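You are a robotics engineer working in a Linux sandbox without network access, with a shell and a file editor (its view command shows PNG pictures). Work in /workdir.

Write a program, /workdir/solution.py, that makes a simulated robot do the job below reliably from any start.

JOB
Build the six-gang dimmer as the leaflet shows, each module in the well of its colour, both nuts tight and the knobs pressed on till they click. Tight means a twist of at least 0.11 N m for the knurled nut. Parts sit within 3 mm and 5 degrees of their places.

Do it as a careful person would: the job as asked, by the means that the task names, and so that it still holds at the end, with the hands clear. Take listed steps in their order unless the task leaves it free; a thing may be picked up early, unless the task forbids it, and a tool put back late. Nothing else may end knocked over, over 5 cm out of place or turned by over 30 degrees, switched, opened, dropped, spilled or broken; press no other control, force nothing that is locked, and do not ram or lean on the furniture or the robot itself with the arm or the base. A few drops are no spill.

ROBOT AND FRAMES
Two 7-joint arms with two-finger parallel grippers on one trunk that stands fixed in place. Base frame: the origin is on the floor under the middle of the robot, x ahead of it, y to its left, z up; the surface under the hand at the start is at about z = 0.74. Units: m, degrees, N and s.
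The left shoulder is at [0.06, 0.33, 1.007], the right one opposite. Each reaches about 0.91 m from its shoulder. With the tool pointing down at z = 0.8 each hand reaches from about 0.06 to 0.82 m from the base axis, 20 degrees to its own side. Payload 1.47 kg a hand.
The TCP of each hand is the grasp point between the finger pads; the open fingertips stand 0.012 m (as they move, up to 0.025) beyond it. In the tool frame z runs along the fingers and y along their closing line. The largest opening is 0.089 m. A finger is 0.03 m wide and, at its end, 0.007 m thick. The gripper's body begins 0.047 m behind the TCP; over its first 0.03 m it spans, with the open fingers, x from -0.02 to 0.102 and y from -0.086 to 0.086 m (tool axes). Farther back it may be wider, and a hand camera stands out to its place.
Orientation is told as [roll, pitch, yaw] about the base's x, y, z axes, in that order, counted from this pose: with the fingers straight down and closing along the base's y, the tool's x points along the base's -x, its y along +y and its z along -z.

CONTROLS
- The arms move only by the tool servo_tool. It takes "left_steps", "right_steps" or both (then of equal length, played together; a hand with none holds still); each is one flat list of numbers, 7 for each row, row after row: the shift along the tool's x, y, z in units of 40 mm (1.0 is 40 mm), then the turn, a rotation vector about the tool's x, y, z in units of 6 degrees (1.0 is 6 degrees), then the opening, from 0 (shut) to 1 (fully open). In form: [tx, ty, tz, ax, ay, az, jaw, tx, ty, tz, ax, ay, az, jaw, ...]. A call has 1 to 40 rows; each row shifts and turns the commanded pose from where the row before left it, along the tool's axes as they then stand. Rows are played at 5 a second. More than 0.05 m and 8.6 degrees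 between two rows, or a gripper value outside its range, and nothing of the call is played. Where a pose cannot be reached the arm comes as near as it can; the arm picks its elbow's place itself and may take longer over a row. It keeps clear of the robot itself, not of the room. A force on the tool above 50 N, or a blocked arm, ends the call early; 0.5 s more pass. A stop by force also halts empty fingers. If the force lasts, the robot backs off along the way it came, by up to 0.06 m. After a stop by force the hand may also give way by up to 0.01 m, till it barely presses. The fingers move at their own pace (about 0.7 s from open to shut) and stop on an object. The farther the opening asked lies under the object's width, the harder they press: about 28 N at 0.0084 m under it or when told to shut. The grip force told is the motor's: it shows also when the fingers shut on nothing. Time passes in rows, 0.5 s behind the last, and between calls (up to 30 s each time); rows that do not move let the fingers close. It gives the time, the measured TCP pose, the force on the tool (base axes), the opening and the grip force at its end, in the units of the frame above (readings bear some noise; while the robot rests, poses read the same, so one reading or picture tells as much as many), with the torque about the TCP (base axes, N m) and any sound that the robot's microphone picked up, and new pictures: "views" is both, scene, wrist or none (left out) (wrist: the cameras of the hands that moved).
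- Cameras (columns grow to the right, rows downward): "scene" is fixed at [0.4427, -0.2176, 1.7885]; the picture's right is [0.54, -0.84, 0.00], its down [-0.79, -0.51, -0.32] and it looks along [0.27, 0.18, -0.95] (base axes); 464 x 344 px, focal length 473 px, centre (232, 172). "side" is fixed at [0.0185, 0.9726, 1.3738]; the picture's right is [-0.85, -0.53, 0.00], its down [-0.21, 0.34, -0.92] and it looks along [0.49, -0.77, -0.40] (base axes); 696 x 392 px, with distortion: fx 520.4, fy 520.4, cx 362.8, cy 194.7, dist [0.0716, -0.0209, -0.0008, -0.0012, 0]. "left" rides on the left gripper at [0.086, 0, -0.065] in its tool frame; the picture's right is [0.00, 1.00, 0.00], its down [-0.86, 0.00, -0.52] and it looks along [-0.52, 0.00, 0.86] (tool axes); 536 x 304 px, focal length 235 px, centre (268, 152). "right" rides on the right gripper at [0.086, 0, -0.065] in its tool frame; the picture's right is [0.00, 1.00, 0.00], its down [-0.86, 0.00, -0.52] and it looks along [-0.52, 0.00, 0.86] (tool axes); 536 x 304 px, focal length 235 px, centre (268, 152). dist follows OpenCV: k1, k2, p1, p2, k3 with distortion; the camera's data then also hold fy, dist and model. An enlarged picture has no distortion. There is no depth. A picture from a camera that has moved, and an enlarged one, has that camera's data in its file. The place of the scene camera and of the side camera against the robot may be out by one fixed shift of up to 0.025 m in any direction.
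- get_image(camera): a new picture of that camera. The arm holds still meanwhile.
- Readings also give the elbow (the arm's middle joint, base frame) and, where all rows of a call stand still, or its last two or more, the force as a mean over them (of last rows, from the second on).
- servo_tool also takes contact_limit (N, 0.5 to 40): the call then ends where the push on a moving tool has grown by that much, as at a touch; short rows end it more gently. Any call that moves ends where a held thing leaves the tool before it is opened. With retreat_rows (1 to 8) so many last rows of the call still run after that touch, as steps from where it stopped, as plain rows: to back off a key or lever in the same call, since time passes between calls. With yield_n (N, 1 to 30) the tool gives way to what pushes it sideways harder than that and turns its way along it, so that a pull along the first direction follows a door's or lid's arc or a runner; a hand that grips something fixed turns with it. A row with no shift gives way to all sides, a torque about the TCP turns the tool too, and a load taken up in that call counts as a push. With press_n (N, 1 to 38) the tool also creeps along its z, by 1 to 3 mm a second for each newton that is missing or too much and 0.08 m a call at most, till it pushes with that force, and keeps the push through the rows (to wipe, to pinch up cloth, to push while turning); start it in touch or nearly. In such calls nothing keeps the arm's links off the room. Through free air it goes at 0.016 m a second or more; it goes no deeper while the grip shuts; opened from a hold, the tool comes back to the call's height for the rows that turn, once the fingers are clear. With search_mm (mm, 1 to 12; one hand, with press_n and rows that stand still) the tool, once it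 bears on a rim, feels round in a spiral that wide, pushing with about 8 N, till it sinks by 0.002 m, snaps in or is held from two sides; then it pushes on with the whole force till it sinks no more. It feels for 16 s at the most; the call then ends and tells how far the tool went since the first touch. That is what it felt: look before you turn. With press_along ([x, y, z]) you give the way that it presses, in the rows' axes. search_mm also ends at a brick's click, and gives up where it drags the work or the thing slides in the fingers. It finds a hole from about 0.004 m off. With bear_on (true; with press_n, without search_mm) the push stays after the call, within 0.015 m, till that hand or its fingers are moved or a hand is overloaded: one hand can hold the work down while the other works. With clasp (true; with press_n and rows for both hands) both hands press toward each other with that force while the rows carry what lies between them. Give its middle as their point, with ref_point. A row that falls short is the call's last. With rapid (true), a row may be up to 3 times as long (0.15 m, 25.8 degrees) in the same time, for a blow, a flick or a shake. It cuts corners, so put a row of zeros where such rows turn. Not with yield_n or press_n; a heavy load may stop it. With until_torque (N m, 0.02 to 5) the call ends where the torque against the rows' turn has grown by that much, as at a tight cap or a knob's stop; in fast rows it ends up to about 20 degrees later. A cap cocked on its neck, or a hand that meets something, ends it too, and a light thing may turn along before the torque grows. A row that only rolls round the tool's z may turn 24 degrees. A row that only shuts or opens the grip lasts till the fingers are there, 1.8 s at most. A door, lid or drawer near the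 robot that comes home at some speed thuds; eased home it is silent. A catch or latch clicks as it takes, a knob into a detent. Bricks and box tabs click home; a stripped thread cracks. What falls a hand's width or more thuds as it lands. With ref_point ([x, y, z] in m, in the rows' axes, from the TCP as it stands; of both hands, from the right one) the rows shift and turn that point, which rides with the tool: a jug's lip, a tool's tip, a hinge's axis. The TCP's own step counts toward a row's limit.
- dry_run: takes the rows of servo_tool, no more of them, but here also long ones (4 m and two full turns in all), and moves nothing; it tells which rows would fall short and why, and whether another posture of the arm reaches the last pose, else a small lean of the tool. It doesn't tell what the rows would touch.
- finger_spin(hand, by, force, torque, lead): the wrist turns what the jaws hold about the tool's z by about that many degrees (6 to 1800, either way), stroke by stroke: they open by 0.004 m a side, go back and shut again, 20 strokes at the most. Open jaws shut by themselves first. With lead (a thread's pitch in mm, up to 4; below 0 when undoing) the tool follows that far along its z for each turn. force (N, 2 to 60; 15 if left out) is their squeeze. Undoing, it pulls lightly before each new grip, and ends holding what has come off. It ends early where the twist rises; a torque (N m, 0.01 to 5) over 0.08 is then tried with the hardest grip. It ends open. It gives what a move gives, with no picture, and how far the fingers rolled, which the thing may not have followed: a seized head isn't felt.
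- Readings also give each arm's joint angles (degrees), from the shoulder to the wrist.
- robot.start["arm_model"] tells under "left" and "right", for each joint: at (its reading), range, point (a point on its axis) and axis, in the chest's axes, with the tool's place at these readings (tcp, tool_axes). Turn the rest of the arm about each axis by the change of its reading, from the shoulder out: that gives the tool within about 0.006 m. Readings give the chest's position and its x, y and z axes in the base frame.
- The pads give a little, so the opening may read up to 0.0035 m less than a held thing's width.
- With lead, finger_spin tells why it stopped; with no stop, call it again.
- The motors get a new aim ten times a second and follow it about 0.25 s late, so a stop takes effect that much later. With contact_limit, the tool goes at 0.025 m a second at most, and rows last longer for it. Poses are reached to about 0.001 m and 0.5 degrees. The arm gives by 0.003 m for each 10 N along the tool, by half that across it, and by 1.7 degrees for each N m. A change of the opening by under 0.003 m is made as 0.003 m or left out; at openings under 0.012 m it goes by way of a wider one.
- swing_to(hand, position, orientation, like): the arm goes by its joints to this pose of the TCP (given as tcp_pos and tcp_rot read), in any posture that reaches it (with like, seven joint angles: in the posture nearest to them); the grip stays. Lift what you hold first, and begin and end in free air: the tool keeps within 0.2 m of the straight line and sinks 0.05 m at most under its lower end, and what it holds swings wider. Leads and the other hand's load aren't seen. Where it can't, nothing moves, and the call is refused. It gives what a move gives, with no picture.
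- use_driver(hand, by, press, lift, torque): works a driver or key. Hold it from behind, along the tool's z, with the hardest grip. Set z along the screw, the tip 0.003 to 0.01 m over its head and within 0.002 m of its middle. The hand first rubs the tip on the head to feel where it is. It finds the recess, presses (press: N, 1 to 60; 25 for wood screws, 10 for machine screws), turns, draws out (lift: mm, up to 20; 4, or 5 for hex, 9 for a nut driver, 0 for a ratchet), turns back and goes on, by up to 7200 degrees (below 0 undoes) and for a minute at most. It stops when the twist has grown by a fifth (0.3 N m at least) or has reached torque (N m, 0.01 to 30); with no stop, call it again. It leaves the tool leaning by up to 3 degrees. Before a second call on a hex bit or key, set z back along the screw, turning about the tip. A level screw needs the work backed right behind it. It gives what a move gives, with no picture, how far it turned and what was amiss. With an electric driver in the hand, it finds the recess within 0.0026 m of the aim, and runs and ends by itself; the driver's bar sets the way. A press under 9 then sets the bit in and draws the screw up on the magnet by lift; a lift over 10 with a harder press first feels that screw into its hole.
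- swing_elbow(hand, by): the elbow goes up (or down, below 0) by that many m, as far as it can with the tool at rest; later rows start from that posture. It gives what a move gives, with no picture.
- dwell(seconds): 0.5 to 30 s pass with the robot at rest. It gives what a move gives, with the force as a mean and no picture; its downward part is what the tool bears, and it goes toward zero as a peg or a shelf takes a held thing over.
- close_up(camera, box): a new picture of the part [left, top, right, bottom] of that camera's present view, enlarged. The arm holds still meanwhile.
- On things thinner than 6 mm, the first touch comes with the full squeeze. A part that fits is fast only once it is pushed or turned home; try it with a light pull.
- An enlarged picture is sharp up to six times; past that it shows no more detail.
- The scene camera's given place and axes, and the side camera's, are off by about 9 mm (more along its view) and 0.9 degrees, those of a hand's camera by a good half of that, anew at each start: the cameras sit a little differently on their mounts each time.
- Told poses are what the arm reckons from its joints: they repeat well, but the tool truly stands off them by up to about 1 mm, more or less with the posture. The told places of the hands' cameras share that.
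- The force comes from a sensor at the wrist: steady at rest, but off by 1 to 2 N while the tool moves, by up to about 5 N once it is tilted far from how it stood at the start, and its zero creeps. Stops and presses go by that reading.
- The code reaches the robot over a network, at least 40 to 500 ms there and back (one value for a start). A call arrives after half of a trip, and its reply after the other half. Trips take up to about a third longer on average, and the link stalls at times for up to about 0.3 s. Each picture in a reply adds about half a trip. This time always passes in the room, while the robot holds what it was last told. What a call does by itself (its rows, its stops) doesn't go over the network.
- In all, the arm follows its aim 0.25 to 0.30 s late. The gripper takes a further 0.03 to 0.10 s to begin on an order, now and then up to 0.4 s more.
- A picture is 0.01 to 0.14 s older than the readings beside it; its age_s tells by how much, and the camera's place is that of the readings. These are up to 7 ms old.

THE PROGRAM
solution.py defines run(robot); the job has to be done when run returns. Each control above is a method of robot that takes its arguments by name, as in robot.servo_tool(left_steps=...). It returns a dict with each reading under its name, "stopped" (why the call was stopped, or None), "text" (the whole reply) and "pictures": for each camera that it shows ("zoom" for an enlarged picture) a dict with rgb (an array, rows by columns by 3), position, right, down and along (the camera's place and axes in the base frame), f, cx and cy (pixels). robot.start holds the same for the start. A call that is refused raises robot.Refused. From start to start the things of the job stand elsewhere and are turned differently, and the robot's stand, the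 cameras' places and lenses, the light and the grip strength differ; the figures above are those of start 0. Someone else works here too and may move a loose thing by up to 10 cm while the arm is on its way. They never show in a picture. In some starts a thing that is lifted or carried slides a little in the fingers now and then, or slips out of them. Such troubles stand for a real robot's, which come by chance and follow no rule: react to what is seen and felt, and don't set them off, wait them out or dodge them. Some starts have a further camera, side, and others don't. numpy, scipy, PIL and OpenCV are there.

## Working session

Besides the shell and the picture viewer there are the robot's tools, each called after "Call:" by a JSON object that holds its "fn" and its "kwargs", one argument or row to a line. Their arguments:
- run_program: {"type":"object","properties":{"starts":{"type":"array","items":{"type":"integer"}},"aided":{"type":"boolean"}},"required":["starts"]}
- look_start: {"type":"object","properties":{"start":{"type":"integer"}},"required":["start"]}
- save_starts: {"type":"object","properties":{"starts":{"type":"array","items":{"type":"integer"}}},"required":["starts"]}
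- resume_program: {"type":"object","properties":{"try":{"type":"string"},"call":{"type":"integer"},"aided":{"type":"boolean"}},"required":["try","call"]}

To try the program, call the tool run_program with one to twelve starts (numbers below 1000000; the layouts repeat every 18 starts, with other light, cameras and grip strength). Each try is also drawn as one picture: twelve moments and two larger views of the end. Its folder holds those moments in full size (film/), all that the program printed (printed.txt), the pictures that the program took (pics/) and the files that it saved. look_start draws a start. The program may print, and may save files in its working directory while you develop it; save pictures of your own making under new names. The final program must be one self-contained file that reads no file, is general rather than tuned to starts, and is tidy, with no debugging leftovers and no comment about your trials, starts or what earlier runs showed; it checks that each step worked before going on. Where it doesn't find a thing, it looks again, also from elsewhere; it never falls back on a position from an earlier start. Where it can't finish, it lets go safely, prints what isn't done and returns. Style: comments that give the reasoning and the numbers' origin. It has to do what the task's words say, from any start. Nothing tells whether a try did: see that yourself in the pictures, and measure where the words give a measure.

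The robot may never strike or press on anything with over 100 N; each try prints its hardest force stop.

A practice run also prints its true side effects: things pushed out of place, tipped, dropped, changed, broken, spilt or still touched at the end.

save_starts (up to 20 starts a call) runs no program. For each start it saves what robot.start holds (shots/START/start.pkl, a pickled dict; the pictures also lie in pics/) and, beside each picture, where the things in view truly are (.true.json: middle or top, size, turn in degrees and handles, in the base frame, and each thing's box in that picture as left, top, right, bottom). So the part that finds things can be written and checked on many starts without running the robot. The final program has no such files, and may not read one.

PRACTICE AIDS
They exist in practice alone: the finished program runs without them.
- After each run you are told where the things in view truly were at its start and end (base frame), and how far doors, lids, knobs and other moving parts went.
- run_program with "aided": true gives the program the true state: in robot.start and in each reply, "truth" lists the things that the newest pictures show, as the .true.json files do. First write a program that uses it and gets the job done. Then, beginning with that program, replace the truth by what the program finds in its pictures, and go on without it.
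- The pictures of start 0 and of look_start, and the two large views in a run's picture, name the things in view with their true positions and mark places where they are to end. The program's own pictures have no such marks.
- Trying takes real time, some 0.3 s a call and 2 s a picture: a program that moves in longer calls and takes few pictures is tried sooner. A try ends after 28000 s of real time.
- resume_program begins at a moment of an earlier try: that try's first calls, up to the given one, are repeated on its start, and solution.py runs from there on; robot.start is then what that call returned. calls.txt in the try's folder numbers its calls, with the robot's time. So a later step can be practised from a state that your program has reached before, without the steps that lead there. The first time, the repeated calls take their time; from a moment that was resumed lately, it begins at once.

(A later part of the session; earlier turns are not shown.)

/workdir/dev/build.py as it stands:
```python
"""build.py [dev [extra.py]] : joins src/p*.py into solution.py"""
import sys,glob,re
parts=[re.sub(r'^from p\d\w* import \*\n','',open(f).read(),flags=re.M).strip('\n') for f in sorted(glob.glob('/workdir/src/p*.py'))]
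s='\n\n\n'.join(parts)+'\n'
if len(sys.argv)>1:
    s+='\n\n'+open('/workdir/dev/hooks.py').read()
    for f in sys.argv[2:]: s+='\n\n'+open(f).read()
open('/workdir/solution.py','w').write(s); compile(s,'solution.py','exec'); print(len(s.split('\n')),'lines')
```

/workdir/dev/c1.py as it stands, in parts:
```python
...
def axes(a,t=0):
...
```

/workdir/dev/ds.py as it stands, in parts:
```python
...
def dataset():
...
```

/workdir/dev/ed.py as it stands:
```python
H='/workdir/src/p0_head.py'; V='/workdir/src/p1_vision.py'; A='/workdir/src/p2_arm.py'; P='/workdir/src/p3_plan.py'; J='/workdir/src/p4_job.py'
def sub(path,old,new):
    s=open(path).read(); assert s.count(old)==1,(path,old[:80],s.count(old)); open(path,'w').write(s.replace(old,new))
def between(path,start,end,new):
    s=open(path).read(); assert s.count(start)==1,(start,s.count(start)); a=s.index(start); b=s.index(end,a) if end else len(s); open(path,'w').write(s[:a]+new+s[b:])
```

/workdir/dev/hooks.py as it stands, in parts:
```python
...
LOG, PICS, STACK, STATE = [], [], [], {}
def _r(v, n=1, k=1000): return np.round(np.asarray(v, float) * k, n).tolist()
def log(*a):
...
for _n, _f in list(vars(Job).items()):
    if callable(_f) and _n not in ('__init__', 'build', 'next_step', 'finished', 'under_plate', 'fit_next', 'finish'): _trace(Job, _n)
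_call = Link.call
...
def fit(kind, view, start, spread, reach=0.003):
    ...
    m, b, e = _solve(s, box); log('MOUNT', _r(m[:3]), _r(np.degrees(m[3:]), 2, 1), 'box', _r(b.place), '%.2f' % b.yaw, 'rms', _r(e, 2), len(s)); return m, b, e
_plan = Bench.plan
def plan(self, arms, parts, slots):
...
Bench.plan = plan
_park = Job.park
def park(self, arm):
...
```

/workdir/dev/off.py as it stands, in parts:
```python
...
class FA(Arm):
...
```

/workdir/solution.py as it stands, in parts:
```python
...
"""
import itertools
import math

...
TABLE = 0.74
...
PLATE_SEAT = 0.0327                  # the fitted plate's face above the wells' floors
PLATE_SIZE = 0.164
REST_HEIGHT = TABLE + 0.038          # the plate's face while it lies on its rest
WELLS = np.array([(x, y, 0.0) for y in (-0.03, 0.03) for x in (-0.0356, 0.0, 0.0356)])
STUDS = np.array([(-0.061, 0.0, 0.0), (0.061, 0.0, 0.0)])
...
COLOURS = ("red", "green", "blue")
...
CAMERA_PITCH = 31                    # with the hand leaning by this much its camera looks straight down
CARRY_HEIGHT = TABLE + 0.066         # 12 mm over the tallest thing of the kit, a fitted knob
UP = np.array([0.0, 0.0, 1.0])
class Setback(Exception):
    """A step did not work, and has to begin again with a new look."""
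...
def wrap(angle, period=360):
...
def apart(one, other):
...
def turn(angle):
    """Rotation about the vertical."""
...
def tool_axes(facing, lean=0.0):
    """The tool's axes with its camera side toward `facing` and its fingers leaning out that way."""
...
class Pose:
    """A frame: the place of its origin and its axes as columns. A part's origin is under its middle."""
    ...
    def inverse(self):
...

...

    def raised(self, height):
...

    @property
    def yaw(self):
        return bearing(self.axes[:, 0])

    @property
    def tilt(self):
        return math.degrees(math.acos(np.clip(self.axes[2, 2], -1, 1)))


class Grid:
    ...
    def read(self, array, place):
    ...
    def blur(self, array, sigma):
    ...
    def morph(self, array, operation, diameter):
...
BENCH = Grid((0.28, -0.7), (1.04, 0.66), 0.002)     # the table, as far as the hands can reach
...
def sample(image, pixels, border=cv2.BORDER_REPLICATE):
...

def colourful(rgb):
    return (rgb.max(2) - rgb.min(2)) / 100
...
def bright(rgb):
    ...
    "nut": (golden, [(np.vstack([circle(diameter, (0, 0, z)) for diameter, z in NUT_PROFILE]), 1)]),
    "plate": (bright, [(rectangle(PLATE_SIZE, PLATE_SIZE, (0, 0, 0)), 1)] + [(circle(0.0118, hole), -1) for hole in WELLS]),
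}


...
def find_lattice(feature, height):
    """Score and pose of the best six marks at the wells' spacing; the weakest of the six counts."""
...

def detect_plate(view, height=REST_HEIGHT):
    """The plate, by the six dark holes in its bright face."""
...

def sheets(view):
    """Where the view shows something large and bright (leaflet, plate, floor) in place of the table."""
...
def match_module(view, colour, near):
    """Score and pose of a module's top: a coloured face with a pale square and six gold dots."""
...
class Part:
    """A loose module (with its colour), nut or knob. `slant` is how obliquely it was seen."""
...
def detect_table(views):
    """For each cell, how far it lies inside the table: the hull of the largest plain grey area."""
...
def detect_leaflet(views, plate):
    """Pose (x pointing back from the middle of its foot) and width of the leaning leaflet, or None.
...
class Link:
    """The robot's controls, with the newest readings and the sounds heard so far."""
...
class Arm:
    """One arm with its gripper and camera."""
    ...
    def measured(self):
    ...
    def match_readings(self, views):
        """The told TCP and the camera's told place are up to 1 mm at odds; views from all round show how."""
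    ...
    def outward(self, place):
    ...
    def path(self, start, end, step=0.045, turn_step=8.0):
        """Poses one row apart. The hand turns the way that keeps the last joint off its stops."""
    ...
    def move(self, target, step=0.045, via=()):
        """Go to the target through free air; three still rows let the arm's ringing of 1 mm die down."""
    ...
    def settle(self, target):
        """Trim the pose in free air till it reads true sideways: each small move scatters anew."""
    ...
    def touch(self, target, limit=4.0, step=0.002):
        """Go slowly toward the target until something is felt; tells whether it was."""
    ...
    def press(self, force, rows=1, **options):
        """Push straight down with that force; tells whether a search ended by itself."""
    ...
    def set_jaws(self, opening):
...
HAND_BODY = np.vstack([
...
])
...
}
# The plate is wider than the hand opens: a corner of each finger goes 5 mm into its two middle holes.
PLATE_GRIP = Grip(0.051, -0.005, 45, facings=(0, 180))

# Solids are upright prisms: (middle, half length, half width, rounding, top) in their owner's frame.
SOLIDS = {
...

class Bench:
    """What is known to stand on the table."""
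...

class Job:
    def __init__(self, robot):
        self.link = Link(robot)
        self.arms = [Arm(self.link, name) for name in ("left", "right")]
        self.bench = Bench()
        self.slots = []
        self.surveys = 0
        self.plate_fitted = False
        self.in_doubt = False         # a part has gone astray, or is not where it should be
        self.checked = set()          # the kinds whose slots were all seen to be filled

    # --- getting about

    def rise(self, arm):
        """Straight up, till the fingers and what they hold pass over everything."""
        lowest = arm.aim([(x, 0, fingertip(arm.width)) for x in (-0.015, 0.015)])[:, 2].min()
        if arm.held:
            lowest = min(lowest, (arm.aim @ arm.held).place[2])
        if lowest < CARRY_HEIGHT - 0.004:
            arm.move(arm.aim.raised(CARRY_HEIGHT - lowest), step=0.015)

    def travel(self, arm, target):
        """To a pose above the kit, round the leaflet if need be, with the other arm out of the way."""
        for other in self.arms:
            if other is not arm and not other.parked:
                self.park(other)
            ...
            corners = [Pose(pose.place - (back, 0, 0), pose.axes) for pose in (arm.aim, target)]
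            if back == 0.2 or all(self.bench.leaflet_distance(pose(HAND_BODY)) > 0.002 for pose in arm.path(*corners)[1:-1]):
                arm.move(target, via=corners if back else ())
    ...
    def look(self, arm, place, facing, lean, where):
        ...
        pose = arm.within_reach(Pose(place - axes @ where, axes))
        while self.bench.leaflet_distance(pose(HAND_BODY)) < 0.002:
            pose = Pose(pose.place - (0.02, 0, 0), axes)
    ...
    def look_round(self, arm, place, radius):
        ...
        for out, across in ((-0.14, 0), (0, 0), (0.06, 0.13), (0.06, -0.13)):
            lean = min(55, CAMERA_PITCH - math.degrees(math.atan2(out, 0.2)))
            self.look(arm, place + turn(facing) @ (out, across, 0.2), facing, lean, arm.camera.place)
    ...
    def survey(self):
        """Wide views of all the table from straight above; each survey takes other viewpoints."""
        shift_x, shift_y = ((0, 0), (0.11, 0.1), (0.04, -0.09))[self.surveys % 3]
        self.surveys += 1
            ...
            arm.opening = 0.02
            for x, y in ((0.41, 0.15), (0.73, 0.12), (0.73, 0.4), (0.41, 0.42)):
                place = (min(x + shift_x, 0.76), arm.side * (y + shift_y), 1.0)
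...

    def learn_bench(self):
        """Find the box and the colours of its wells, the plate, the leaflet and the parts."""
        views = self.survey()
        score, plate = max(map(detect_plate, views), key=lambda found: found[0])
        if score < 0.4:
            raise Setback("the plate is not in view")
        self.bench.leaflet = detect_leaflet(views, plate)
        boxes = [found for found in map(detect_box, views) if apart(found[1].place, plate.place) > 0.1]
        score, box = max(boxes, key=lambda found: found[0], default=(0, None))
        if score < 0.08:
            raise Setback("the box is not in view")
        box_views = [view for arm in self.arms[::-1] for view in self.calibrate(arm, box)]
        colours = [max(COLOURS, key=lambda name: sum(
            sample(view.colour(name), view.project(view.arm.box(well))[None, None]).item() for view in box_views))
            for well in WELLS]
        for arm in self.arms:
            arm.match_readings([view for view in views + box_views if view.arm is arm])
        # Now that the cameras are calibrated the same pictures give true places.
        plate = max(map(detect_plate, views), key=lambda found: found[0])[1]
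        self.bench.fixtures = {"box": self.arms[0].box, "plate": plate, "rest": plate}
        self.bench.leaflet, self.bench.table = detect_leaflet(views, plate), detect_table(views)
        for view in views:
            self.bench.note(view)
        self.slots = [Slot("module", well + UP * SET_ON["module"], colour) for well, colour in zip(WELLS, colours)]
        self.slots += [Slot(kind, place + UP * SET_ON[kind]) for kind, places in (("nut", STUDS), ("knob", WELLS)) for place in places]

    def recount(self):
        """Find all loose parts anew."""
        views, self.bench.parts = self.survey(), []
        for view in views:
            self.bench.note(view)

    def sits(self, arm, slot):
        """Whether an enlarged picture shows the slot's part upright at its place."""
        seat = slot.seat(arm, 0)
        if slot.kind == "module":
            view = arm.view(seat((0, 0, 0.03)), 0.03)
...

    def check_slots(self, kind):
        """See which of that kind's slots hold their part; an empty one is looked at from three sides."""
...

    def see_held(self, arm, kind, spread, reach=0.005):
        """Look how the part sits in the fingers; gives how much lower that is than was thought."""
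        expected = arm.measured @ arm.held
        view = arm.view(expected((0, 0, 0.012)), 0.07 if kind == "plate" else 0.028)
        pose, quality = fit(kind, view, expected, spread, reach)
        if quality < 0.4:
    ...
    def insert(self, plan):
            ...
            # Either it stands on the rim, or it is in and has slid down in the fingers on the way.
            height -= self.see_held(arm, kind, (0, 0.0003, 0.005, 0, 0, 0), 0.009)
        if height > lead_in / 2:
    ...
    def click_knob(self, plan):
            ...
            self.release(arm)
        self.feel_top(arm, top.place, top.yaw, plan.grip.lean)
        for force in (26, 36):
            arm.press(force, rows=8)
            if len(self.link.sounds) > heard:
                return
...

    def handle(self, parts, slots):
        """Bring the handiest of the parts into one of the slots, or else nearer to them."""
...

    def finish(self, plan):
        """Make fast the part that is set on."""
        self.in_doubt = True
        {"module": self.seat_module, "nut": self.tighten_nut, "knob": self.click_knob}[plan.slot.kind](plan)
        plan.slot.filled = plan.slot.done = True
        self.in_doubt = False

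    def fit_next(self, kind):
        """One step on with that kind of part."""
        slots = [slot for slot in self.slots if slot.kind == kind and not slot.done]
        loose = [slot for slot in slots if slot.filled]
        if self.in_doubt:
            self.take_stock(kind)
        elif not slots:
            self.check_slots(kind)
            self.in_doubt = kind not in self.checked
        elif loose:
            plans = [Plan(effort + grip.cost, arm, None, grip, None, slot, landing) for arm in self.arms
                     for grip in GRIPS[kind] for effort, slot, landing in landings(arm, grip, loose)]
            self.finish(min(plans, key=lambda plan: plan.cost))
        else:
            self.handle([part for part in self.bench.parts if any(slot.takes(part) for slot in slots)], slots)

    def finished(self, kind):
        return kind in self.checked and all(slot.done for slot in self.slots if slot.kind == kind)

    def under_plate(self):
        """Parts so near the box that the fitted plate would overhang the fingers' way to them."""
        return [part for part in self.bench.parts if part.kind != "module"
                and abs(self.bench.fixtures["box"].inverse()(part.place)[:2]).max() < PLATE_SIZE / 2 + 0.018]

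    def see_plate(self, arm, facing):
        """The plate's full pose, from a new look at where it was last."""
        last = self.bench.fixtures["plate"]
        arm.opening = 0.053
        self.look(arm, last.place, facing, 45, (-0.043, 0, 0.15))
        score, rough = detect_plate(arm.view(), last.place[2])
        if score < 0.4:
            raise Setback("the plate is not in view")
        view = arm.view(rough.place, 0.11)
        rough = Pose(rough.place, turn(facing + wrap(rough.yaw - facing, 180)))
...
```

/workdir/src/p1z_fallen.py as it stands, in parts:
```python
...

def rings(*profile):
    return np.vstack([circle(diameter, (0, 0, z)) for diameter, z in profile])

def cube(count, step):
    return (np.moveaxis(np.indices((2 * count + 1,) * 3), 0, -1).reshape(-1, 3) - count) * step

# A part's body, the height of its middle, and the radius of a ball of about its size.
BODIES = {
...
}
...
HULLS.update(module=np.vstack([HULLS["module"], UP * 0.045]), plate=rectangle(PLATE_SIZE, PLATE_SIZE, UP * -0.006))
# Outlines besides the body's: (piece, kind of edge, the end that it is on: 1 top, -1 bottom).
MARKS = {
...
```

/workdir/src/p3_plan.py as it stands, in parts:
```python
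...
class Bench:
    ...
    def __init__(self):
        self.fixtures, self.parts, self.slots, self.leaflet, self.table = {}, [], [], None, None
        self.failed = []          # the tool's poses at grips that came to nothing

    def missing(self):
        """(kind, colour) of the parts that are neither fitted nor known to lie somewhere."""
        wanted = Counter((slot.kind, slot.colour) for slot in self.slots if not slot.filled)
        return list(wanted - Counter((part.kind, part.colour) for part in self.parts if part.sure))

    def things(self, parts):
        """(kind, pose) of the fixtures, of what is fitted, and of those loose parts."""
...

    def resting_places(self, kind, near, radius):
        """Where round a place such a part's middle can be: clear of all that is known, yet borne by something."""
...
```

```bash
cd /workdir; grep -h "see_plate FIT" runs/02[5-8]*/log.txt | awk '{printf "%s ",$7}'; echo; python - <<'E'
import sys; sys.path.insert(0,'dev')
from ed import *
sub(H,"import itertools\n","import contextlib\nimport itertools\n")
between(V,"def detect_plate(","def sheets(view):",'''def detect_plate(views, height=REST_HEIGHT):
    """The plate, by the six dark holes in its bright face. Several views agree only at the right height."""
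    plans = [BENCH.blur(view.plan(bright(view.rgb), BENCH, height), 0.002) for view in views]
    return find_lattice(sum(BENCH.morph(plan, cv2.MORPH_BLACKHAT, 0.02) for plan in plans), height)


''')
sub(P,"PLATE_GRIP = Grip(0.051, -0.005, 45, facings=(0, 180))\n","PLATE_GRIP = Grip(0.051, -0.005, 45, facings=(0, 180))\nPLATE_GRIP.points = HAND_BODY\n")
sub(P,"class Bench:",'''def plate_plans(arm, plate):
    """The ways to take the plate, however it lies, and to lay it on the box."""
    for facing, landing in itertools.product(PLATE_GRIP.facings, repeat=2):
        tool = plate @ PLATE_GRIP.at(np.zeros(3), facing)
        if tool(HAND_BODY)[:, 2].min() > TABLE + 0.005:
            effort = arm.effort(arm.box @ PLATE_GRIP.at(UP * 0.05, landing))
            yield Plan(effort, arm, None, PLATE_GRIP, tool, PLATE_GRIP.tool.inverse(), PLATE_GRIP.lean, landing=landing)


class Bench:''')
sub(P,'''        self.failed = []          # the tool's poses at grips that came to nothing
''','''        self.failed = []          # the tool's poses at grips that came to nothing
        self.plate_on_rest = True

    def place_plate(self, pose):
        """Until it is first lifted, the plate shows where its rest is."""
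        self.fixtures.update(plate=pose, rest=pose if self.plate_on_rest else self.fixtures["rest"])
''')
between(J,"class Job:","    def travel(",'''class Job:
    def __init__(self, robot):
        self.link = Link(robot)
        self.arms = [Arm(self.link, name) for name in ("left", "right")]
        self.bench = Bench()
        self.surveys = 0
        self.plate_fitted = False
        self.in_doubt = False         # a part has gone astray, or is not where it should be
        self.mishap = np.zeros(3)     # where the hand was at the last setback
        self.leads = []               # areas still to be searched for a missing part
        self.idle_steps = 0           # since a part was last fitted

    # --- getting about

    def nearest_arm(self, place):
        return min(self.arms, key=lambda arm: apart(arm.shoulder, place) + 0.1 * arm.parked)

    def rise(self, arm):
        """Straight up, till the fingers and what they hold pass over everything, a part perched on others too."""
        tops = [part.pose(HULLS[part.kind])[:, 2].max() + 0.008 for part in self.bench.parts]
        lift = max(CARRY_HEIGHT, *tops, 0) - arm.lowest(arm.aim)
        if lift > 0.004:
            arm.move(arm.aim.raised(lift), step=0.015)

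''')
sub(J,"self.bench.leaflet_distance(pose(HAND_BODY)) > 0.002","self.bench.leaflet_distances(pose(HAND_BODY)).min() > 0.002")
sub(J,"self.bench.leaflet_distance(pose(HAND_BODY)) < 0.002","self.bench.leaflet_distances(pose(HAND_BODY)).min() < 0.002")
sub(J,"lean = min(55, CAMERA_PITCH","lean = min(45, CAMERA_PITCH")
sub(J,"((0, 0), (0.11, 0.1), (0.04, -0.09))","((0, 0), (0.08, 0.1), (0.04, -0.09))")
sub(J,"((0.41, 0.15), (0.73, 0.12), (0.73, 0.4), (0.41, 0.42))","((0.41, 0.15), (0.57, 0.14), (0.73, 0.12), (0.73, 0.4), (0.57, 0.41), (0.41, 0.42))")
between(J,"    def learn_bench(self):","    def sits(",'''    def learn_bench(self):
        """Find the box and the colours of its wells, the plate, the leaflet and the parts."""
        bench = self.bench
        for arm in self.arms:
            self.park(arm)
        views = self.survey()
        for arm in self.arms:
            arm.balance = white_balance([view for view in views if view.arm is arm])
        score, plate = max((detect_plate([view]) for view in views), key=lambda found: found[0])
        if score < 0.4:
            raise Setback("the plate is not in view")
        bench.leaflet = detect_leaflet(views, plate)
        boxes = [found for found in map(detect_box, views) if apart(found[1].place, plate.place) > 0.1]
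        score, box = max(boxes, key=lambda found: found[0], default=(0, None))
        if score < 0.08:
            raise Setback("the box is not in view")
        box_views = [view for arm in self.arms[::-1] for view in self.calibrate(arm, box)]
        colours = [max(COLOURS, key=lambda name: sum(
            sample(view.colour(name), view.project(view.arm.box(well))[None, None]).item() for view in box_views))
            for well in WELLS]
        for arm in self.arms:
            arm.match_readings([view for view in views + box_views if view.arm is arm])
        # Now that the cameras are calibrated the same pictures give true places.
        plate = detect_plate(views)[1]
        bench.fixtures["box"] = self.arms[0].box
        bench.place_plate(plate)
        bench.leaflet, bench.table = detect_leaflet(views, plate), detect_table(views)
        for view in views:
            bench.note(view)
        for part in bench.parts:      # nothing has fallen yet, so all stand upright
            part.sure = True
        bench.slots = [Slot("module", well + UP * SET_ON["module"], colour) for well, colour in zip(WELLS, colours)]
        bench.slots += [Slot(kind, place + UP * SET_ON[kind]) for kind, places in (("nut", STUDS), ("knob", WELLS)) for place in places]
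        self.in_doubt = bool(bench.missing())

''')
between(J,"    def check_slots(self, kind):","    def see_held(",'''    def open_slots(self, kind):
        return [slot for slot in self.bench.slots if slot.kind == kind and not slot.done]

    def check_slots(self, slots):
        """See which of the slots hold their part; an empty one is looked at from three sides."""
        arm = self.nearest_arm(self.bench.fixtures["box"].place)
        arm.opening = 0.06
        for slot in slots:
            slot.filled = False
        for roll in (0, 90, -90):
            # A part that has twice failed to go home sits badly, however it looks: it has to come off again.
            empty = [slot for slot in slots if not slot.filled and slot.attempts < 2]
            if empty:
                self.look(arm, arm.box((0, 0, 0.03)), arm.outward(arm.box.place) + roll, 0, (0.02, 0, 0.13))
            for slot in empty:
                slot.filled = self.sits(arm, slot)
                slot.done = slot.filled and slot.kind == "module"

    def take_stock(self):
        """Find out anew where everything is."""
        bench = self.bench
        self.check_slots(self.open_slots(self.stage()))
        views = self.survey()
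        if not self.plate_fitted:
            heights = [REST_HEIGHT] if bench.plate_on_rest else TABLE + np.arange(0.006, 0.07, 0.008)
            score, plate = max((detect_plate(views, height) for height in heights), key=lambda found: found[0])
            if score > 0.4:
                bench.place_plate(plate)
        bench.recount(views)
        # The wide views do not show what lies on or close by the box and the rest, nor all that rolls about.
        areas = [bench.fixtures["box"].place, bench.fixtures["rest"].place]
        areas += [self.mishap] * bool(self.mishap.any() and min(apart(area, self.mishap) for area in areas) > 0.06)
        self.leads = sorted((np.append(area[:2], TABLE + 0.03) for area in areas), key=lambda area: -apart(area, self.mishap))
        self.in_doubt = False

    def search(self):
        """Look for the missing parts: closely at something that may be one, or else over the next area."""
        bench = self.bench
        unsure = [part for part in bench.parts if not part.sure]
        if unsure:
            bench.parts.remove(unsure[-1])
        place, radius = (unsure[-1].middle, 0.028) if unsure else (self.leads.pop(), 0.11)
        views = self.look_round(self.nearest_arm(place), place, radius + 0.02)
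        for kind, colour in bench.missing():
            places = bench.resting_places(kind, place, radius)
            score, pose = locate(kind, colour, views, places) if len(places) else (0, None)
            # From afar a hint will do; and the longer nothing turns up, the weaker a match is worth a try.
            if score > CERTAIN[kind] * (1 - self.idle_steps / 300 if unsure else 0.65):
                bench.parts.append(Part(kind, pose, colour, sure=bool(unsure)))
        if not bench.missing():
            bench.parts, self.leads = [part for part in bench.parts if part.sure], []

    def inspect(self, plan):
        """Look at the part from near by, and at its neighbours: someone may have moved any of them."""
        arm, part = plan.arm, plan.part
        arm.opening = plan.grip.opening
        self.look(arm, part.place, arm.facing(plan.tool), min(plan.lean, 35), (0.02, 0, 0.12))
        self.bench.note(arm.view())
        view = arm.view(part.place + UP * 0.015, 0.036)
        module = part.kind == "module"
        start = match_module(view, part.colour, part.place)[1] if module else part.pose
        pose, quality = fit(part.kind, view, start, (0.005, 0.005, 0, 0, 0, 0.1 * module), 0.005)
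        if quality < 0.5:
            part.sure = False
            raise Setback(f"no {part.kind} stands at {np.round(part.place[:2], 2)}")
        part.pose, part.slant = pose, 0.0

    # --- handling

    def take(self, plan):
        arm, grip, part = plan.arm, plan.grip, plan.part
        arm.opening = grip.opening
        with self.bench.trying(plan):
            self.travel(arm, plan.tool.raised(CARRY_HEIGHT - TABLE))
            part.sure = False
            if arm.touch(plan.tool, limit=5, step=0.004) and arm.measured.place[2] > plan.tool.place[2] + 0.002:
                raise Setback(f"the fingers met something beside the {part.kind}")
            arm.set_jaws(grip.width - 0.01)       # 8.4 mm under its width give the full squeeze
            if not grip.width - 0.004 < arm.width < grip.width + 0.002:
                raise Setback(f"the fingers did not find the {part.kind}")
        x, _, z = arm.measured.inverse()(part.place)      # the fingers have centred it along y
        arm.held, arm.load = Pose((x, plan.held.place[1], z), plan.held.axes), part.kind
        self.bench.parts.remove(part)
        self.in_doubt = True      # till the part is known to be in its new place
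        if part.stands:
            self.see_held(arm, (0.003, 0.0003, 0, 0, 0, 0))
        way_out = self.bench.way_from_under_plate(part)
        if way_out.any():
            arm.move(Pose(arm.aim.place + way_out + UP * 0.001, arm.aim.axes), step=0.005)

    def release(self, arm, room=0.007):
        arm.held = None
        arm.set_jaws(arm.width + room)
        self.rise(arm)

    def set_down(self, plan, taker):
        """Put the held part on a free spot of the table."""
        arm, part = plan.arm, plan.part
        tool = self.bench.free_spot(plan, taker)
        self.travel(arm, tool.raised(CARRY_HEIGHT - TABLE + 0.01 * (not part.stands)))
        if not arm.touch(tool.raised(0.008), step=0.004):
            arm.touch(tool.raised(-0.004), limit=3)
        pose = tool @ arm.held
        self.release(arm, 0.012)
        self.bench.parts.append(Part(part.kind, pose, part.colour, sure=part.stands))
        self.in_doubt = False

''')
sub(J,'''    def see_held(self, arm, kind, spread, reach=0.005):''','''    def see_held(self, arm, spread, reach=0.005):''')
sub(J,'''0.07 if kind == "plate" else 0.028)
        pose, quality = fit(kind, view''','''0.07 if arm.load == "plate" else 0.028)
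        pose, quality = fit(arm.load, view''')
sub(J,"self.see_held(arm, kind, (0, 0.0003, 0.005, 0, 0, 0), 0.009)","self.see_held(arm, (0, 0.0003, 0.005, 0, 0, 0), 0.009)")
sub(J,"self.feel_top(arm, top.place, top.yaw, plan.grip.lean)","self.feel_top(arm, top.place, top.yaw, plan.lean)")
sub(J,"            if len(self.link.sounds) > heard:",'''            if any("thud" not in sound for sound in self.link.sounds[heard:]):''')
between(J,"    def handle(self, parts, slots):",None,'''    def finish(self, plan):
        """Make fast the part that is set on."""
        self.in_doubt = True
        plan.slot.attempts += 1
        {"module": self.seat_module, "nut": self.tighten_nut, "knob": self.click_knob}[plan.slot.kind](plan)
        plan.slot.filled = plan.slot.done = True
        self.in_doubt = False

    def fetch(self, parts, slots):
        """Bring the handiest of the standing parts into one of the slots, or else to a better place."""
        plan = self.bench.best(plan for arm in self.arms for part in parts for plan in fetching_plans(arm, part, slots))
        if plan is None:
            self.in_doubt = True
            raise Setback("no part that is needed can be taken")
        arm, part = plan.arm, plan.part
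        with self.bench.trying(plan):
            self.inspect(plan)
        plan = self.bench.best(fetching_plans(arm, part, slots))
        if plan is None:
            raise Setback(f"there is no room to grip the {part.kind}")
        self.take(plan)
        if not plan.slot:
            own = [slot for slot in slots if slot.takes(part)]
            takers = [each for each in self.arms if any(landings(each, grip, own) for grip in GRIPS[part.kind])]
            self.set_down(plan, arm if arm in takers or not takers or plan.lean > 20 else takers[0])
            return
        try:
            self.insert(plan)
        except Setback:
            if arm.holding:
                self.set_down(plan, arm)
                self.bench.parts[-1].sure, self.in_doubt = False, True      # it, or its slot, is not as it was thought
            raise
        plan.slot.attempts = 0
        self.finish(plan)

    def rescue(self, part):
        """Take up a fallen part, and set it down on the open table, as upright as may be."""
        plan = self.bench.best((plan for arm in self.arms for plan in righting_plans(arm, part)), margin=0.001)
        part.stuck = plan is None
        if plan:
            self.take(plan)
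            self.set_down(plan, plan.arm)

    def fit_next(self, kind):
        """One step on with that kind of part."""
        slots = self.open_slots(kind)
        loose = [slot for slot in slots if slot.filled]
        if loose:
            plans = [Plan(effort + grip.cost, arm, None, grip, None, None, grip.lean, slot, landing) for arm in self.arms
                     for grip in GRIPS[kind] for effort, slot, landing in landings(arm, grip, loose)]
            self.finish(min(plans, key=lambda plan: plan.cost))
        else:
            self.fetch([part for part in self.bench.standing() if any(slot.takes(part) for slot in slots)], slots)

    # --- the plate

    def see_plate(self, arm, facing):
        """The plate's full pose, from a new look at where it was last."""
        last = self.bench.fixtures["plate"]
        arm.opening = 0.053
        self.look(arm, last.place, facing, 45, (-0.043, 0, 0.15))
        score, rough = detect_plate([arm.view()], last.place[2])
        if score < 0.4:
            raise Setback("the plate is not in view")
        view = arm.view(rough.place, 0.11)
        rough = Pose(rough.place, turn(facing + wrap(rough.yaw - facing, 180)))
        pose, quality = fit("plate", view, rough, (0.005, 0.005, 0.005, 0.01, 0.01, 0.1))
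        if quality < 0.7:     # it may lie aslant
            for _ in range(2):
                rough, rough_quality = fit("plate", view, rough, (0.01, 0.01, 0.015, 0.2, 0.2, 0.1), 0.012)
                if rough_quality > quality:
                    pose, quality = rough, rough_quality
        if quality < 0.5:
            raise Setback("the plate is not seen well enough")
        self.bench.place_plate(pose)
        return pose

    def carry_plate(self, arm, plate, seat):
        def tool_over(height):
            return plate @ PLATE_GRIP.at(UP * height, 0)

        self.travel(arm, tool_over(0.008).raised(max(0.027, CARRY_HEIGHT - plate.place[2])))
        if not arm.touch(tool_over(0.008), step=0.004):
            arm.settle(tool_over(0.008))
        # The corners bottom in the holes 6.2 mm deep; they need a little play there to close in.
        if not arm.touch(tool_over(-0.004), limit=2.5, step=0.001) or arm.measured.place[2] > tool_over(0.002).place[2]:
            raise Setback("the fingers did not find the plate's holes")
        arm.move(arm.aim.raised(0.0012))
        arm.set_jaws(0.04)
        if not 0.044 < arm.width < 0.051:
            raise Setback("the fingers did not grip the plate")
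        arm.held, arm.load, self.bench.plate_on_rest = arm.measured.inverse() @ plate, "plate", False
        arm.move(arm.aim.raised(max(0.02, CARRY_HEIGHT + 0.011 - arm.lowest(arm.aim))), step=0.01)
        self.travel(arm, seat.raised(0.045) @ arm.held.inverse())
        self.see_held(arm, (0.002, 0.002, 0.002, 0.03, 0.03, 0.03))
        # The corners meet the middle shafts' tips 17.5 mm over the seat; from there the plate drops onto the studs.
        tool = seat.raised(0.0185) @ arm.held.inverse()
        if not arm.touch(tool, step=0.003):
            arm.settle(tool)
        self.bench.place_plate(seat)
        self.release(arm, 0.005)

    def fit_plate(self):
        """Look where the plate is; then carry it over the shafts, or help it down, or find it seated."""
        bench = self.bench
        # First clear away what it would overhang.
        near = [part for part in bench.standing() if abs(bench.fixtures["box"].inverse()(part.place)[:2]).max() < PLATE_SIZE / 2 + 0.018]
        if near:
            self.fetch(near, [])
            return
        self.in_doubt = True
        plan = bench.best(plan for arm in self.arms for plan in plate_plans(arm, bench.fixtures["plate"]))
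        if plan is None:
            raise Setback("the plate lies where no grip reaches it")
        arm = plan.arm
        with bench.trying(plan):
            plate = self.see_plate(arm, arm.facing(plan.tool))
            seat = arm.box @ Pose(UP * PLATE_SEAT, turn(plan.landing))
            height = plate.place[2] - seat.place[2]
            if apart(plate.place, seat.place) > 0.005 or abs(wrap(plate.yaw - seat.yaw, 180)) > 6 or height > 0.013:
                self.carry_plate(arm, plate, seat)
            elif height > 0.0045 or plate.tilt > 2:      # caught on a stud's tip
                self.feel_top(arm, plate.place, plate.yaw, 0)
                arm.press(8, search_mm=4)
            else:
                bench.place_plate(seat)
                self.plate_fitted = True
        self.in_doubt = self.plate_fitted and bool(bench.missing())      # it may have hidden a part

    # --- the whole

    def stage(self):
        """What the leaflet has next, or None when all is fitted."""
        for kind in ("module", "plate", "nut", "knob"):
            if not self.plate_fitted if kind == "plate" else self.open_slots(kind):
                return kind
        return None

    def step(self):
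        """Know where everything is, then pick up what has fallen, and only then build on."""
        bench = self.bench
        fallen = [part for part in bench.parts if part.sure and not part.stands and not part.stuck]
        if not bench.slots:
            self.learn_bench()
        elif self.in_doubt:
            self.take_stock()
        elif bench.missing() and (self.leads or not all(part.sure for part in bench.parts)):
            self.search()
        elif fallen:
            self.rescue(max(fallen, key=lambda part: part.middle[2]))
        elif self.stage() == "plate":
            self.fit_plate()
        else:
            self.fit_next(self.stage())

    def let_go(self, arm):
        """Lower what the hand still holds till something bears it, open, and lift the hand clear."""
        if arm.holding:
            with contextlib.suppress(Setback):
                arm.touch(arm.aim.raised(TABLE - 0.002 - arm.lowest(arm.aim)), step=0.004)
        with contextlib.suppress(Setback):
            self.release(arm)

    def unfitted(self):
        names = [" ".join(filter(None, (slot.colour, slot.kind))) for slot in self.bench.slots if not slot.done]
        return names + ["faceplate"] * (not self.plate_fitted) if self.bench.slots else ["everything"]

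    def build(self):
        # A fallen part takes some ten steps to find and to right; after eight times as many there is no hope.
        while self.unfitted() and self.idle_steps < 80:
            before = self.unfitted()
            try:
                self.step()
            except Setback as setback:
                print(f"{self.link.readings['time_s']:.0f} s: {setback}")
                for arm in self.arms:
                    if not arm.parked:
                        self.mishap = arm.measured.place
                        self.let_go(arm)
            self.idle_steps = self.idle_steps + 1 if self.unfitted() == before else 0
        for arm in self.arms:
            with contextlib.suppress(Setback):
                self.park(arm)
        print("Not fitted: " + ", ".join(self.unfitted()) if self.unfitted() else "The dimmer is built.")


def run(robot):
    Job(robot).build()
''')
sub(P,'''    def things(self, parts):''','''    def standing(self):
        return [part for part in self.parts if part.sure and part.stands]

    @contextlib.contextmanager
    def trying(self, plan):
        """The plan counts as failed unless the block gets through."""
        self.failed.append(plan.tool)
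        yield
        self.failed.pop()

    def things(self, parts):''')
sub(P,'''    def resting_places(self''','''    def way_from_under_plate(self, part):
        """The level shift after which the part can be lifted past the plate's edge; mostly none."""
        plate = self.fixtures["plate"]
        body = plate.inverse()(part.pose(HULLS[part.kind]))
        depth, way = min(((PLATE_SIZE / 2 + 0.001 - (body @ way).min(), way) for way in ROUND[::6]), key=lambda each: each[0])
        return turn(plate.yaw) @ way * (depth + 0.004) * (depth > 0 and body[:, 2].mean() < -0.008)

    def resting_places(self''')
F='/workdir/src/p1z_fallen.py'
sub(V,'''    @property
    def stands(self):''','''    @property
    def middle(self):
        return self.pose(UP * BODIES[self.kind][1])

    @property
    def stands(self):''')
# move the shapes' tables up beside the others
s=open(F).read(); a=s.index("def rings("); b=s.index("def cube("); rings=s[a:b]; c=s.index("# A part's body,"); d=s.index("# Outlines besides"); bodies=s[c:d]
open(F,'w').write(s.replace(rings,'').replace(bodies,''))
sub(V,"def colourful(rgb):",rings+"def colourful(rgb):")
sub(V,'''for hole in WELLS]),
}
''','''for hole in WELLS]),
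}
'''+bodies)
# hooks
K='/workdir/dev/hooks.py'
sub(K,"('__init__', 'build', 'next_step', 'finished', 'under_plate', 'fit_next', 'finish')","('__init__', 'build', 'step', 'stage', 'unfitted', 'open_slots', 'fit_next', 'finish')")
between(K,"_plan = Bench.plan","_park = Job.park",'''_best = Bench.best
def best(self, plans, margin=0.002):
    t = time.process_time(); p = _best(self, plans, margin)
    if STACK[-1:] != ['inspect']: log('PARTS', [(q.kind[0] + (q.colour or ' ')[0].strip() + '?' * (not q.sure), *_r(q.place[:2], 0)) for q in self.parts])
    if p: log('PLAN', p.arm.name, p.part and (p.part.kind, p.part.colour, _r(p.part.middle), round(p.part.pose.tilt)), 'lean %.0f>%d' % (np.degrees(np.arcsin(p.tool.axes[2, 0])), p.lean), 'w', p.grip.width, round(p.grip.opening, 3), 'facing %.0f cost %.1f' % (p.arm.facing(p.tool), p.cost), 'clear', _r(self.clearance(p.tool(p.grip.points), p.part)), p.slot and _r(p.slot.foot[:2]), p.landing, 'cpu %.1f' % (time.process_time() - t))
    else: log('PLAN none')
    return p
Bench.best = best
_locate = locate
def locate(kind, colour, views, places):
    s, p = _locate(kind, colour, views, places); PICS[views[0].index].setdefault('located', []).append(dict(kind=kind, colour=colour, score=s, pose=(p.place, p.axes), n=len(views)))
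    log('LOCATE', views[0].index, kind, colour, '%.2f' % s, _r(p(UP * BODIES[kind][1])), 'tilt %.0f' % p.tilt, 'near', _r(places.mean(0), 0), len(places)); return s, p
_recount = Bench.recount
def recount(self, views):
    _recount(self, views); log('RECOUNT', views[0].index, self.missing(), [(q.kind[0] + (q.colour or ' ')[0].strip(), *_r(q.place[:2], 0)) for q in self.parts if not q.sure])
Bench.recount = recount
''')
sub('/workdir/dev/build.py',"glob.glob('/workdir/src/p*.py'))","glob.glob('/workdir/src/p*.py'),key=lambda f:f.replace('p1z','p1_z'))")
E
python dev/build.py; python -m pyflakes solution.py 2>&1 | head; python - <<'E'
import sys; sys.path.insert(0,'/workdir/dev')
from ds import *
import time
A={h:FA(h) for h in('left','right')}
for s in dataset():
    if s['radius']>0.05: continue
    b=Bench(); b.fixtures={k:Pose(*p) for k,p in s['fixtures'].items()}
    for f in s['filled']:
        sl=Slot(f[0],b.fixtures['box'].inverse()(f[2]),f[1]); sl.filled=True; b.slots.append(sl)
    t=time.time(); q,pose=locate(s['kind'],s['colour'],s['views'],b.resting_places(s['kind'],s['near'],0.028),tries=1); part=Part(s['kind'],pose,s['colour'],True)
    if part.stands: continue
    t=time.time(); p=b.best((p for a in A.values() for p in righting_plans(a,part)),0.001)
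    print(s['kind'],np.round(b.fixtures['box'].inverse()(part.middle)*1000).astype(int),'t%d'%pose.tilt,p and 'w%.3f/%.3f lean %.0f>%d tilt %.0f cost %.1f clear %.1f'%(p.grip.width,p.grip.opening,np.degrees(np.arcsin(p.tool.axes[2,0])),p.lean,(Pose(UP,tool_axes(0,p.lean))@p.held).tilt,p.cost,1000*b.clearance(p.tool(p.grip.points))),np.round(b.way_from_under_plate(part)*1000) if b.way_from_under_plate(part).any() else '','%.0fs'%(time.time()-t))
E
```

```text
1.00 0.69 0.90 0.69 1.00 0.69 1.00 0.69 0.96 0.64 1.00 0.69 1.00 0.70 1.00 0.70 1.00 0.69 1.00 0.69 1.00 0.67 0.90 0.68 1.00 0.67 1.00 0.67 1.00 0.68 1.00 0.69 1.00 0.67 1.00 0.69 1.00 0.69 
1742 lines
python3.13: No module named pyflakes
module [-41 -54  45] t42 w0.027/0.039 lean -0>45 tilt 3 cost 3.1 clear 8.6  0s
module [32 41 25] t39 w0.038/0.050 lean -0>30 tilt 1 cost 8.7 clear 2.0  0s
module [-175 -112   10] t89 w0.038/0.050 lean -0>55 tilt 35 cost 5.2 clear 59.6  0s
module [-115    0   10] t88 w0.038/0.050 lean -15>55 tilt 19 cost 4.7 clear 8.0  0s
nut [ 51 121   2] t178 w0.018/0.030 lean 0>55 tilt 125 cost 17.2 clear 10.5  0s
knob [-128   27   -2] t165 None  0s
knob [264  37   4] t178 w0.024/0.036 lean -15>55 tilt 111 cost 15.1 clear 10.9  0s
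knob [ 301 -173    8] t89 w0.024/0.036 lean 30>-15 tilt 45 cost 6.6 clear 25.0  0s
module [-101  -28   14] t88 w0.027/0.039 lean 55>-15 tilt 18 cost 7.1 clear 1.7  0s
module [ 36 -28  14] t0 w0.027/0.033 lean -0>0 tilt 0 cost 6.6 clear 1.6  1s
module [-154   14    9] t87 w0.038/0.050 lean -15>55 tilt 18 cost 3.5 clear 29.8  0s
module [-266 -130    8] t88 w0.038/0.050 lean 55>-15 tilt 19 cost 4.2 clear 169.5  0s
nut [-439  -62    4] t86 w0.018/0.030 lean -0>55 tilt 32 cost 6.0 clear 241.7  0s
knob [-112   25    3] t179 w0.024/0.036 lean -0>55 tilt 125 cost 16.8 clear 6.9  0s
knob [105 139   6] t88 w0.024/0.036 lean 55>-15 tilt 18 cost 3.7 clear 13.4  0s
module [-139  -99    9] t90 w0.038/0.050 lean 0>55 tilt 35 cost 5.9 clear 28.9  0s
module [-116  -44   14] t87 w0.027/0.039 lean -0>55 tilt 33 cost 4.8 clear 12.4  0s
module [-170  120    9] t87 w0.038/0.050 lean -15>55 tilt 17 cost 4.0 clear 64.4  0s
nut [89 63  2] t177 w0.018/0.030 lean -0>55 tilt 127 cost 17.8 clear 12.5  0s
knob [ 412 -142    5] t179 w0.024/0.036 lean -15>55 tilt 109 cost 16.0 clear 60.7  0s
knob [-299 -186    3] t179 w0.024/0.036 lean 15>55 tilt 140 cost 19.3 clear 170.4  0s
knob [ 36 142   8] t86 w0.024/0.036 lean 55>-15 tilt 16 cost 3.6 clear 34.2  0s
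module [  54 -113   10] t91 w0.038/0.050 lean 30>-15 tilt 46 cost 8.4 clear 5.8  0s
module [-205   81    9] t88 w0.038/0.050 lean -15>55 tilt 18 cost 3.8 clear 111.0  0s
module [-133  121   10] t88 w0.038/0.050 lean 55>-15 tilt 18 cost 3.6 clear 34.5  0s
module [-374  -27    9] t89 w0.038/0.050 lean 55>-15 tilt 19 cost 4.4 clear 260.2  0s
nut [165  44   5] t83 w0.018/0.030 lean 55>-15 tilt 13 cost 3.8 clear 6.4  0s
nut [-151  132    5] t101 w0.018/0.030 lean 55>-15 tilt 31 cost 5.5 clear 54.3  0s
knob [-131   55    8] t85 w0.024/0.036 lean -15>55 tilt 16 cost 3.8 clear 18.3  0s
knob [-470 -109    4] t178 w0.024/0.036 lean -0>55 tilt 127 cost 16.5 clear 310.0  0s
knob [-456  -89    4] t178 w0.024/0.036 lean 0>55 tilt 124 cost 16.7 clear 255.7  0s
nut [-47   1  41] t83 w0.018/0.024 lean 55>-15 tilt 13 cost 8.1 clear 1.3  1s
nut [47  0 39] t3 None  3s
knob [-62  30  40] t2 w0.024/0.036 lean 0>0 tilt 1 cost 3.6 clear 4.7  1s
knob [-63  30  40] t1 w0.024/0.036 lean 0>0 tilt 1 cost 3.7 clear 4.6  1s
knob [ -34 -122    4] t178 w0.024/0.036 lean 15>55 tilt 139 cost 20.5 clear 6.8  0s
knob [ 34 -31  44] t6 w0.024/0.036 lean -0>0 tilt 3 cost 2.9 clear 7.0  1s
nut [-26  79  40] t2 w0.018/0.030 lean -0>0 tilt 3 cost 2.6 clear 5.3  1s
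nut [-46   2  39] t4 w0.018/0.030 lean -0>0 tilt 0 cost 5.1 clear 2.0  2s
knob [-72  26  40] t4 w0.024/0.036 lean 0>0 tilt 4 cost 3.3 clear 4.8  1s
knob [-35  30  44] t3 w0.024/0.036 lean 0>0 tilt 1 cost 2.7 clear 7.3  1s
knob [ 74 -66  40] t1 w0.024/0.036 lean 15>15 tilt 2 cost 3.7 clear 4.9  1s
nut [-118   52    5] t85 w0.018/0.030 lean 55>-15 tilt 15 cost 4.3 clear 5.3  0s
nut [-163   33    2] t176 w0.018/0.030 lean -0>55 tilt 121 cost 16.6 clear 28.1  0s
knob [111  23   5] t178 w0.024/0.036 lean -15>55 tilt 111 cost 16.5 clear 8.6  0s
knob [  1 -30  44] t0 w0.024/0.036 lean 0>0 tilt 0 cost 2.2 clear 8.1  1s
knob [-147   19    4] t178 w0.024/0.036 lean -15>55 tilt 111 cost 15.1 clear 9.6  0s
knob [107 127   7] t87 w0.024/0.036 lean -15>55 tilt 17 cost 5.4 clear 5.2  0s
nut [-40 -13  39] t1 w0.018/0.030 lean 0>0 tilt 0 cost 4.2 clear 1.5  2s
nut [-385  -65    5] t86 w0.018/0.030 lean -15>55 tilt 17 cost 5.4 clear 284.0  0s
knob [-35  30  44] t1 w0.024/0.036 lean -0>0 tilt 1 cost 2.1 clear 6.2  1s
knob [ 90 -57   8] t88 w0.024/0.036 lean -0>45 tilt 44 cost 11.9 clear 1.1 [-0.  5.  0.] 0s
knob [-21 -65  41] t178 w0.024/0.036 lean -0>55 tilt 123 cost 17.9 clear 6.6  1s
```

```bash
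cd /workdir; ls; ls src dev; wc -l src/*.py solution.py
```

```text
dev
pics
runs
shots
solution.py
src
src_old_028
start0
dev:
build.py
c1.py
d1.py
d1a.py
d1b.py
dl.py
ds.py
e1.py
e2.py
e3.py
e4.py
e5.py
e6.py
e7.py
e8.py
e9.py
ed.py
fit0.py
fit1.py
fit2.py
fit3.py
fit4.py
he.npy
hooks.py
lay.py
lg.sh
lim.py
loc.py
mk.sh
mk2.sh
mock.py
mont.py
off.py
sab.py
show.py
t1.py
t10.py
t11.py
t12.py
t13.py
t14.py
t15.py
t16.py
t17.py
t2.py
t3.py
t4.py
t5.py
t6.py
t7.py
t8.py
t9.py
v2.npy
x1.py
xl2.py
xlib.py

src:
p0_head.py
p1_vision.py
p1z_fallen.py
p2_arm.py
p3_plan.py
p4_job.py
   156 src/p0_head.py
   378 src/p1_vision.py
   122 src/p1z_fallen.py
   236 src/p2_arm.py
   311 src/p3_plan.py
   540 src/p4_job.py
  1741 solution.py
  3484 total
```

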